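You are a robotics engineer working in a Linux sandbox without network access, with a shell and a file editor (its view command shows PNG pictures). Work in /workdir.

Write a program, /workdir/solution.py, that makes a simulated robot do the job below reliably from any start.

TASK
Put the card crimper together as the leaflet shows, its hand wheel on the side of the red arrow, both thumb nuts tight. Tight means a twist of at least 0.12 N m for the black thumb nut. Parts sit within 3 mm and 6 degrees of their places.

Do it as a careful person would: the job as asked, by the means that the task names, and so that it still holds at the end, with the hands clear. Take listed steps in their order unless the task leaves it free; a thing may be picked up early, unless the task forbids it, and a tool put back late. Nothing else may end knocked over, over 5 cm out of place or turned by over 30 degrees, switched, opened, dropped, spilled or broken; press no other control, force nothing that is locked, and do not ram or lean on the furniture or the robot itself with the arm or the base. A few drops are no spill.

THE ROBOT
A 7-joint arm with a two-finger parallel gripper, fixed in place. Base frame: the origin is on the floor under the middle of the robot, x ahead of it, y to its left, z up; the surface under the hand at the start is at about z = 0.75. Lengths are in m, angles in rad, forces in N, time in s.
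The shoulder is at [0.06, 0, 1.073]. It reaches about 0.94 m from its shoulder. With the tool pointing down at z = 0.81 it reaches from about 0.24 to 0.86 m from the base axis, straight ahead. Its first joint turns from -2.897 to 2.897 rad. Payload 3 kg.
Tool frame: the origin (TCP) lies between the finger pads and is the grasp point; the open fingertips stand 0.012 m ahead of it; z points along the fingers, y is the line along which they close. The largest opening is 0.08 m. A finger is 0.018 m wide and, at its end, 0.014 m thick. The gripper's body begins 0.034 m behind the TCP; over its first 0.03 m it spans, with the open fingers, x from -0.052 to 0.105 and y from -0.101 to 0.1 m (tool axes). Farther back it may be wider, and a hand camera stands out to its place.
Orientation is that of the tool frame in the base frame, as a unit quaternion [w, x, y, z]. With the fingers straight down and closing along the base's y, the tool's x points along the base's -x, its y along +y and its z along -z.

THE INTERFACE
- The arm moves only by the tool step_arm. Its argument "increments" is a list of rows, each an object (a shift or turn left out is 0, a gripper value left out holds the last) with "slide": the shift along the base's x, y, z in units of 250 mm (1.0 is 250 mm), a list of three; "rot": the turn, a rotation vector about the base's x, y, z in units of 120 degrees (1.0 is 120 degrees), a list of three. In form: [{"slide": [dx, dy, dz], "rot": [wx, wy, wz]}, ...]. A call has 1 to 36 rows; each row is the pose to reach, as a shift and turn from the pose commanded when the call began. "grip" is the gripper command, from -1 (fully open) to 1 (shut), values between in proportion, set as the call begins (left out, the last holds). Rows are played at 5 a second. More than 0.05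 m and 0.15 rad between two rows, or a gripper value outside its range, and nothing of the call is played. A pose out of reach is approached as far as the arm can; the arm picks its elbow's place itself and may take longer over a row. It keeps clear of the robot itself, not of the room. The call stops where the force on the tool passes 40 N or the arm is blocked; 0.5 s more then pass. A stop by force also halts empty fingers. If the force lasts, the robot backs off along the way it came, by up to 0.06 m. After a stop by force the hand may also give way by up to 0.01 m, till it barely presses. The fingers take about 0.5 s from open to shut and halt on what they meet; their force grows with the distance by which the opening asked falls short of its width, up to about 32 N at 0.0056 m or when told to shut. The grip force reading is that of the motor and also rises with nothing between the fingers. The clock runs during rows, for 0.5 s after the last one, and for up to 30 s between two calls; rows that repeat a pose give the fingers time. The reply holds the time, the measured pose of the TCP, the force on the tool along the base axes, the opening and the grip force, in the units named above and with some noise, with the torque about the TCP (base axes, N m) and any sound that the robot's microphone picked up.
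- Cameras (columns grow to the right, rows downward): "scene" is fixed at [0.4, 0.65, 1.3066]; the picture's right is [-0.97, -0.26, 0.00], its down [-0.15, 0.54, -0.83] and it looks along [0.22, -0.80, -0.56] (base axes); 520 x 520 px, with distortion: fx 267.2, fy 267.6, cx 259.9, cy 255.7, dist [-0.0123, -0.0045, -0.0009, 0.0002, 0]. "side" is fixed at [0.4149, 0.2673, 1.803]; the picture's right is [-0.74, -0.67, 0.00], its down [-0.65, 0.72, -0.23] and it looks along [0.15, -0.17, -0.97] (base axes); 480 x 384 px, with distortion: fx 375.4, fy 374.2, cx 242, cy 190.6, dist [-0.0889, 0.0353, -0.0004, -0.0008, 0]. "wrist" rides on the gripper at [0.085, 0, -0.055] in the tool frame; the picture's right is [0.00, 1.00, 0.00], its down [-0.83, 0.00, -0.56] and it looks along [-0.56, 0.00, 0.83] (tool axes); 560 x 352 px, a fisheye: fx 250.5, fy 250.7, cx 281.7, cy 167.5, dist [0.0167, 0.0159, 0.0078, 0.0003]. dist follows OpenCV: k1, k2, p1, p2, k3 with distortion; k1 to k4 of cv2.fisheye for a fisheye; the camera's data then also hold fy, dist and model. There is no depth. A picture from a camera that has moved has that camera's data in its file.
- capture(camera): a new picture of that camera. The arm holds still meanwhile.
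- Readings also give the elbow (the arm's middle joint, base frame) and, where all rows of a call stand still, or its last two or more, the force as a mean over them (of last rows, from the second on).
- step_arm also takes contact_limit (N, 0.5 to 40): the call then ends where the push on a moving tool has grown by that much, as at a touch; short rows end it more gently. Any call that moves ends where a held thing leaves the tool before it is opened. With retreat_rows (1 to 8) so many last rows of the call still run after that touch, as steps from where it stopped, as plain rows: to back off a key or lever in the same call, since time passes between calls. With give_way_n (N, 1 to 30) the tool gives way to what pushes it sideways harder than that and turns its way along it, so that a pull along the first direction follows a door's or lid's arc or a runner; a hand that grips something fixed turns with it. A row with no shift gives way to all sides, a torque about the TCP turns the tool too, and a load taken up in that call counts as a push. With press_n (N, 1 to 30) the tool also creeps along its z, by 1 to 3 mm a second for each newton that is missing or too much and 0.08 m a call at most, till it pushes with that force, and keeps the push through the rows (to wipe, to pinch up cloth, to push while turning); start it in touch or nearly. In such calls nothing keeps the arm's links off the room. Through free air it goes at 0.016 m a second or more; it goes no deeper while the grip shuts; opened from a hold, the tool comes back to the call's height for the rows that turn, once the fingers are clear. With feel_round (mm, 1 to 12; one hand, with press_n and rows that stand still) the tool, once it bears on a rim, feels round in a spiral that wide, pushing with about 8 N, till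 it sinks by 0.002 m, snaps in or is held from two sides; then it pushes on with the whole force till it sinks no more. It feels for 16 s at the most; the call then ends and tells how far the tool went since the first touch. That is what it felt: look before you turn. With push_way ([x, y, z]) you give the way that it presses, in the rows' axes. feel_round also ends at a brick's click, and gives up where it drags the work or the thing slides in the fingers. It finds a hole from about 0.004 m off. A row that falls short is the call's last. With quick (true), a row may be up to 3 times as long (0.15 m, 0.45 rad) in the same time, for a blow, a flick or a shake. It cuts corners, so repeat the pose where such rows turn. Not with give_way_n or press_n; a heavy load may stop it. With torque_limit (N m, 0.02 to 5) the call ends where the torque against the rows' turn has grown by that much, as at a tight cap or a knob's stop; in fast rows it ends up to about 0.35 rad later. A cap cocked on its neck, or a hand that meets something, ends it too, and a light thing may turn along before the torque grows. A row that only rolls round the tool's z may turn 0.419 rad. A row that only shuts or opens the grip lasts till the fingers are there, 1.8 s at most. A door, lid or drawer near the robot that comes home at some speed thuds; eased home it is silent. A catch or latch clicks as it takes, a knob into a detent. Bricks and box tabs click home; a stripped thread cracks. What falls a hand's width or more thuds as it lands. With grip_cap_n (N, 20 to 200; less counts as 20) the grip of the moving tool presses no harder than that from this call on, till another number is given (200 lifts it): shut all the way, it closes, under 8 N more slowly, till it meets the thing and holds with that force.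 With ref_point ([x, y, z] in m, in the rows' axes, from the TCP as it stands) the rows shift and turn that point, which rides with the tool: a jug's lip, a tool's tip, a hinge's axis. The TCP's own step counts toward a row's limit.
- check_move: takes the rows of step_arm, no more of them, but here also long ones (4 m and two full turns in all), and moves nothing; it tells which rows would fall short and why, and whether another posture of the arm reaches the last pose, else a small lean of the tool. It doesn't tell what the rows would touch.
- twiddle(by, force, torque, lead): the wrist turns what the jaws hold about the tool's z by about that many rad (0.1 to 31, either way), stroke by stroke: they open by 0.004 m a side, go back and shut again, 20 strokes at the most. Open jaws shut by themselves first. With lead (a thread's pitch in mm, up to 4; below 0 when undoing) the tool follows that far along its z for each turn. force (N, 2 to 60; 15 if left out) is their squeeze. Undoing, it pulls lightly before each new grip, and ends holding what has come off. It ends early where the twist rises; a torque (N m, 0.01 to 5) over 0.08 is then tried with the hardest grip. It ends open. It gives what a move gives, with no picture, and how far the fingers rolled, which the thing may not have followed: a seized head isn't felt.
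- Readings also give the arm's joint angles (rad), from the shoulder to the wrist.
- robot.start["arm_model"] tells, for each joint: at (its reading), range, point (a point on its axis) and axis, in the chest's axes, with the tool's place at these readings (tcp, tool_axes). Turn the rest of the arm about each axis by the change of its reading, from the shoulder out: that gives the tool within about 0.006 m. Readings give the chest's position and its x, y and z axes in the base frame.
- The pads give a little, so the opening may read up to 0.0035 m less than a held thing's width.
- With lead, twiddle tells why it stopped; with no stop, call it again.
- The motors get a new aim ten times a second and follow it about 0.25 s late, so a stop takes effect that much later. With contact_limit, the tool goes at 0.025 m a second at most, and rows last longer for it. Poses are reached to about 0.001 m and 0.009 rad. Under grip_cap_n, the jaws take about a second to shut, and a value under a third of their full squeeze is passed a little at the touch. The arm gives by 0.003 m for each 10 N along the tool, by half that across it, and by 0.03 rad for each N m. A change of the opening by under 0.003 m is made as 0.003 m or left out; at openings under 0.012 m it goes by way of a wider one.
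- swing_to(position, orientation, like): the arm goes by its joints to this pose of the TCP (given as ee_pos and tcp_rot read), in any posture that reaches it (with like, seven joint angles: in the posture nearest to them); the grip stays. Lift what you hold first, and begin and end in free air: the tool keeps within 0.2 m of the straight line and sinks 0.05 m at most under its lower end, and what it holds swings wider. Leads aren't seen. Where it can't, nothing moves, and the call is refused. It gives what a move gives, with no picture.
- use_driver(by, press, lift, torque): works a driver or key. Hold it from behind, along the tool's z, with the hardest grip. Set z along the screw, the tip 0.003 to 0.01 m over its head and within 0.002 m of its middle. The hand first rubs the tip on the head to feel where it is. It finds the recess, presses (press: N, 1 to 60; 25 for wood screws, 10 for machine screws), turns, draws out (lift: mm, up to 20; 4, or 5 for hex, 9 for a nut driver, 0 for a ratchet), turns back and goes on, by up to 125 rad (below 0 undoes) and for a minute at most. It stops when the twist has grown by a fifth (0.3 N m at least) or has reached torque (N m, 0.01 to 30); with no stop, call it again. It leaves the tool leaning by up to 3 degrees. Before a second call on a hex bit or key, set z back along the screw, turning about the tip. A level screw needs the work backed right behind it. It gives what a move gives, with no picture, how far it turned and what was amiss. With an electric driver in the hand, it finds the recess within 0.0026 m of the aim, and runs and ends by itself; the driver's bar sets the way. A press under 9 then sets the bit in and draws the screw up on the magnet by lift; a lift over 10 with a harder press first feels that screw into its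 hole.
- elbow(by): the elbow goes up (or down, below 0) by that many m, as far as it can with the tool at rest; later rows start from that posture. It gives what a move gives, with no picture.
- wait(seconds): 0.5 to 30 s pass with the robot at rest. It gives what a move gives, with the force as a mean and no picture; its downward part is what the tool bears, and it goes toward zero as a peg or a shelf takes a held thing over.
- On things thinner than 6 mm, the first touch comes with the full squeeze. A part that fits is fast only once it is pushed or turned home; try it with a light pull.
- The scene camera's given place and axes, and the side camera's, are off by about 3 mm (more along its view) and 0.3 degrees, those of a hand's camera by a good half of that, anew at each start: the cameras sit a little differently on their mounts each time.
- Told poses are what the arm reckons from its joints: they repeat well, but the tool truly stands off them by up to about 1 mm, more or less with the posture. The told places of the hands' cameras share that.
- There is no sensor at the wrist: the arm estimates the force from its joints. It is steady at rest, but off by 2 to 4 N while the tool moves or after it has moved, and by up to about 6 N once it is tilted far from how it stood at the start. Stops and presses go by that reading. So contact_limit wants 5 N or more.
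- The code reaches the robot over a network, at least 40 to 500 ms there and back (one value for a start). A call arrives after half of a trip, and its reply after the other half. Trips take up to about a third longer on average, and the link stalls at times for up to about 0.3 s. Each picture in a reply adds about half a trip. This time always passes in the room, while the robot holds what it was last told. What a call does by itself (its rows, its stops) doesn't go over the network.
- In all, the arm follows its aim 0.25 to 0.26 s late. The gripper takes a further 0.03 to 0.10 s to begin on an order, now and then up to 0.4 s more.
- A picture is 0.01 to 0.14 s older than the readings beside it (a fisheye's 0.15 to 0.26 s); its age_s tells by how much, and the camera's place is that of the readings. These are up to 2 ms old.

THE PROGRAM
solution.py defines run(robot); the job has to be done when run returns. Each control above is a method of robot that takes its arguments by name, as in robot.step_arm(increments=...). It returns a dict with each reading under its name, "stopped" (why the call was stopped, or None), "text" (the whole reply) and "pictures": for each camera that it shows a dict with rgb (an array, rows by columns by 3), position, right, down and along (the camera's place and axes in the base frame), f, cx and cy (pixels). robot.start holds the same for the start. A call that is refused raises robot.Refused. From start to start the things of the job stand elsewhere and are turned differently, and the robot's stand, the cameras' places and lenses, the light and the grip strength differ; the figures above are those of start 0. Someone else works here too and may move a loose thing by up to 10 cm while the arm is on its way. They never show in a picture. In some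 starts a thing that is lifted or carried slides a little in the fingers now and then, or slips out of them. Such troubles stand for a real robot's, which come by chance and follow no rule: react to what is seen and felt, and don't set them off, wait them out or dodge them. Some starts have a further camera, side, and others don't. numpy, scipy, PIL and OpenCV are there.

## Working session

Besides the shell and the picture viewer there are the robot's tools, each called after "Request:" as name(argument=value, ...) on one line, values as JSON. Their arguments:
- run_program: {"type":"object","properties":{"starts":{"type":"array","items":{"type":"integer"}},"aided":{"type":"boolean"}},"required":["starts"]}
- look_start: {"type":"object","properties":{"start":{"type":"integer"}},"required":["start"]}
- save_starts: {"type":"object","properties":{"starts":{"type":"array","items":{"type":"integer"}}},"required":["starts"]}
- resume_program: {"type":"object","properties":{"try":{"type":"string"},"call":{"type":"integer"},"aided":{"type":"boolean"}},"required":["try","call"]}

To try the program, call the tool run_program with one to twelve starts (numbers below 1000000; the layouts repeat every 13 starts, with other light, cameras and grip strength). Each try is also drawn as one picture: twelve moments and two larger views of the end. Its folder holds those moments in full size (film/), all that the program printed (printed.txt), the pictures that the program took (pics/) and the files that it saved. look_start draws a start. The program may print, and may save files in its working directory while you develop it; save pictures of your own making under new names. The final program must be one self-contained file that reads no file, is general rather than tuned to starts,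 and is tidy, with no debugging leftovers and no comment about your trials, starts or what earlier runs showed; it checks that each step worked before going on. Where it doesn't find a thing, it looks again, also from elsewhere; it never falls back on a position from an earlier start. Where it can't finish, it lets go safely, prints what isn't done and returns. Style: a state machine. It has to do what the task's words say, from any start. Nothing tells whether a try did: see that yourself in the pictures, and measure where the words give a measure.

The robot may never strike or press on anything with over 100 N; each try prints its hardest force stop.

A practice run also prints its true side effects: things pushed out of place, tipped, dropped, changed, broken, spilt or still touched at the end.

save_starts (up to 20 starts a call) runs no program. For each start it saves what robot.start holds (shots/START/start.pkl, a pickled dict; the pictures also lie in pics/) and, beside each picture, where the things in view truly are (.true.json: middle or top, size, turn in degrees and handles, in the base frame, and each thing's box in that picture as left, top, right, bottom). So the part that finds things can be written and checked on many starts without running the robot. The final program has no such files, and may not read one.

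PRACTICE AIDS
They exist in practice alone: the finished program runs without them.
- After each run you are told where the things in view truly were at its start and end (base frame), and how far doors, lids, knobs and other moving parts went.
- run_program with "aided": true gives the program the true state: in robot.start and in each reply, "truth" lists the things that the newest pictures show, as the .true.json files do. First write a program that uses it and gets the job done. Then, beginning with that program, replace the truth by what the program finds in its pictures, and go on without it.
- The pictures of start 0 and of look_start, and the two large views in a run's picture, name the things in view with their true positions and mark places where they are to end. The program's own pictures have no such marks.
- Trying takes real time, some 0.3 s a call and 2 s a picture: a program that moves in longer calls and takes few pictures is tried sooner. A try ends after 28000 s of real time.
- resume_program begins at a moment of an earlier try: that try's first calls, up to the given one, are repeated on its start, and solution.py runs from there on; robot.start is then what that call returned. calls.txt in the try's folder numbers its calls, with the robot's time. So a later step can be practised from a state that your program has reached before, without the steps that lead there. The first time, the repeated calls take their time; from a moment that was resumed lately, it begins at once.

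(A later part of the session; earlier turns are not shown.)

View /workdir/runs/032_start179/film.png

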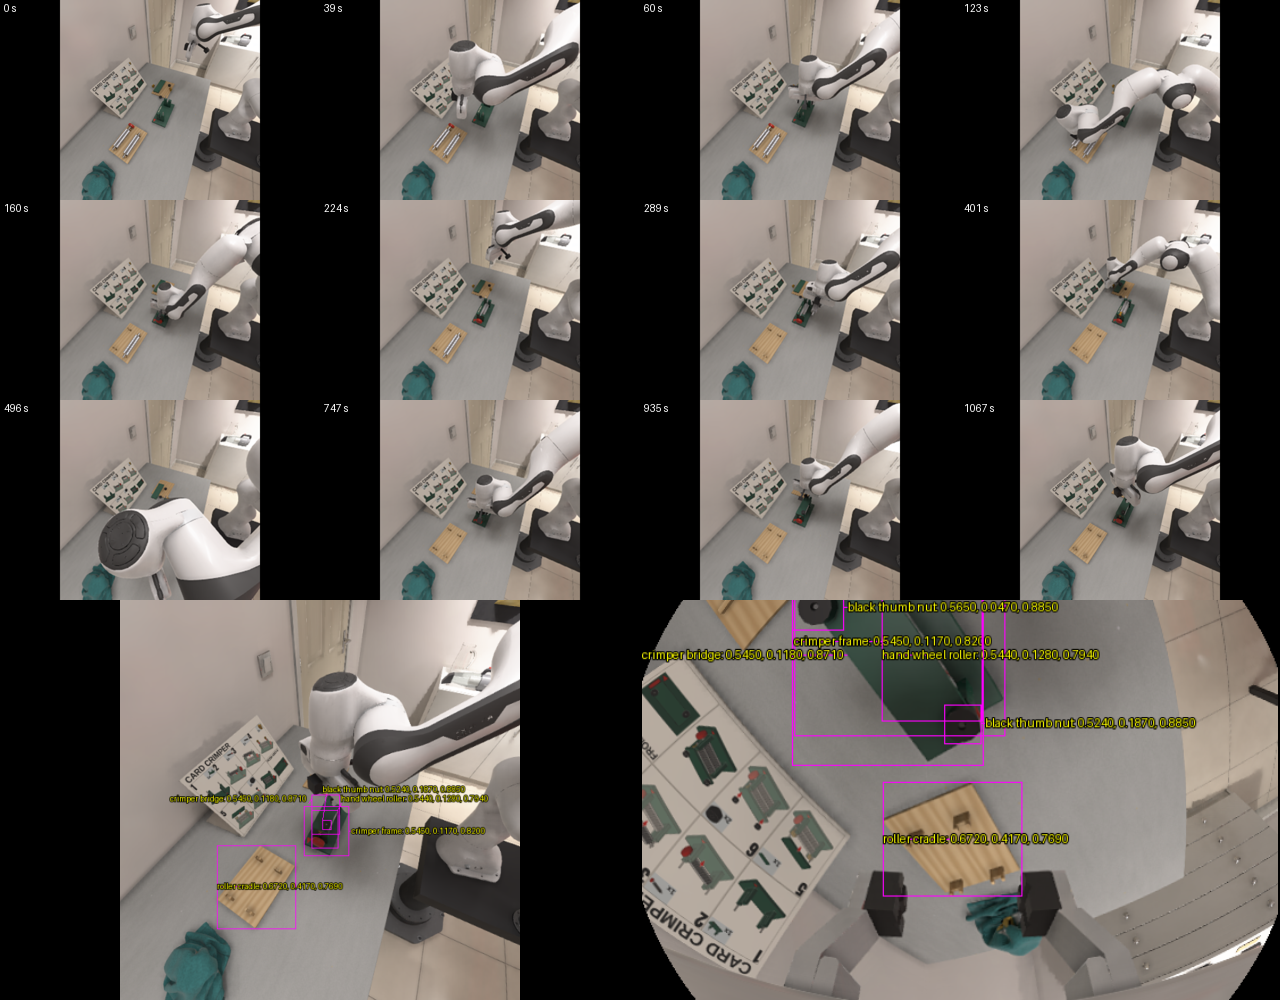

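```bash
cd /workdir && for d in runs/032_start*; do echo "== $d $(md5sum < $d/solution.py | cut -c1-8)"; cut -c1-200 $d/printed.txt | head -20; done
```

```text
== runs/032_start178 abec1546
The crimper is together and both thumb nuts are tight.
== runs/032_start179 abec1546
pick: the plain roller has slipped out
align: stopped in row 6: the held thing left the tool; the commanded pose is now the measured one
The crimper is together and both thumb nuts are tight.
== runs/032_start180 abec1546
The crimper is together and both thumb nuts are tight.
== runs/032_start181 abec1546
pick: the thumb nut has moved
The crimper is together and both thumb nuts are tight.
== runs/032_start182 abec1546
pick: the plain roller has moved
The crimper is together and both thumb nuts are tight.
== runs/032_start183 abec1546
The crimper is together and both thumb nuts are tight.
== runs/032_start184 abec1546
pick: the brass block has moved
The crimper is together and both thumb nuts are tight.
== runs/032_start185 abec1546
The crimper is together and both thumb nuts are tight.
== runs/032_start186 abec1546
The crimper is together and both thumb nuts are tight.
== runs/032_start187 abec1546
The crimper is together and both thumb nuts are tight.
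== runs/032_start188 abec1546
align: stopped in row 8: the held thing left the tool; the commanded pose is now the measured one
The crimper is together and both thumb nuts are tight.
== runs/032_start189 abec1546
pick: the brass block has moved
align: stopped in row 15: the held thing left the tool; the commanded pose is now the measured one
The crimper is together and both thumb nuts are tight.
```

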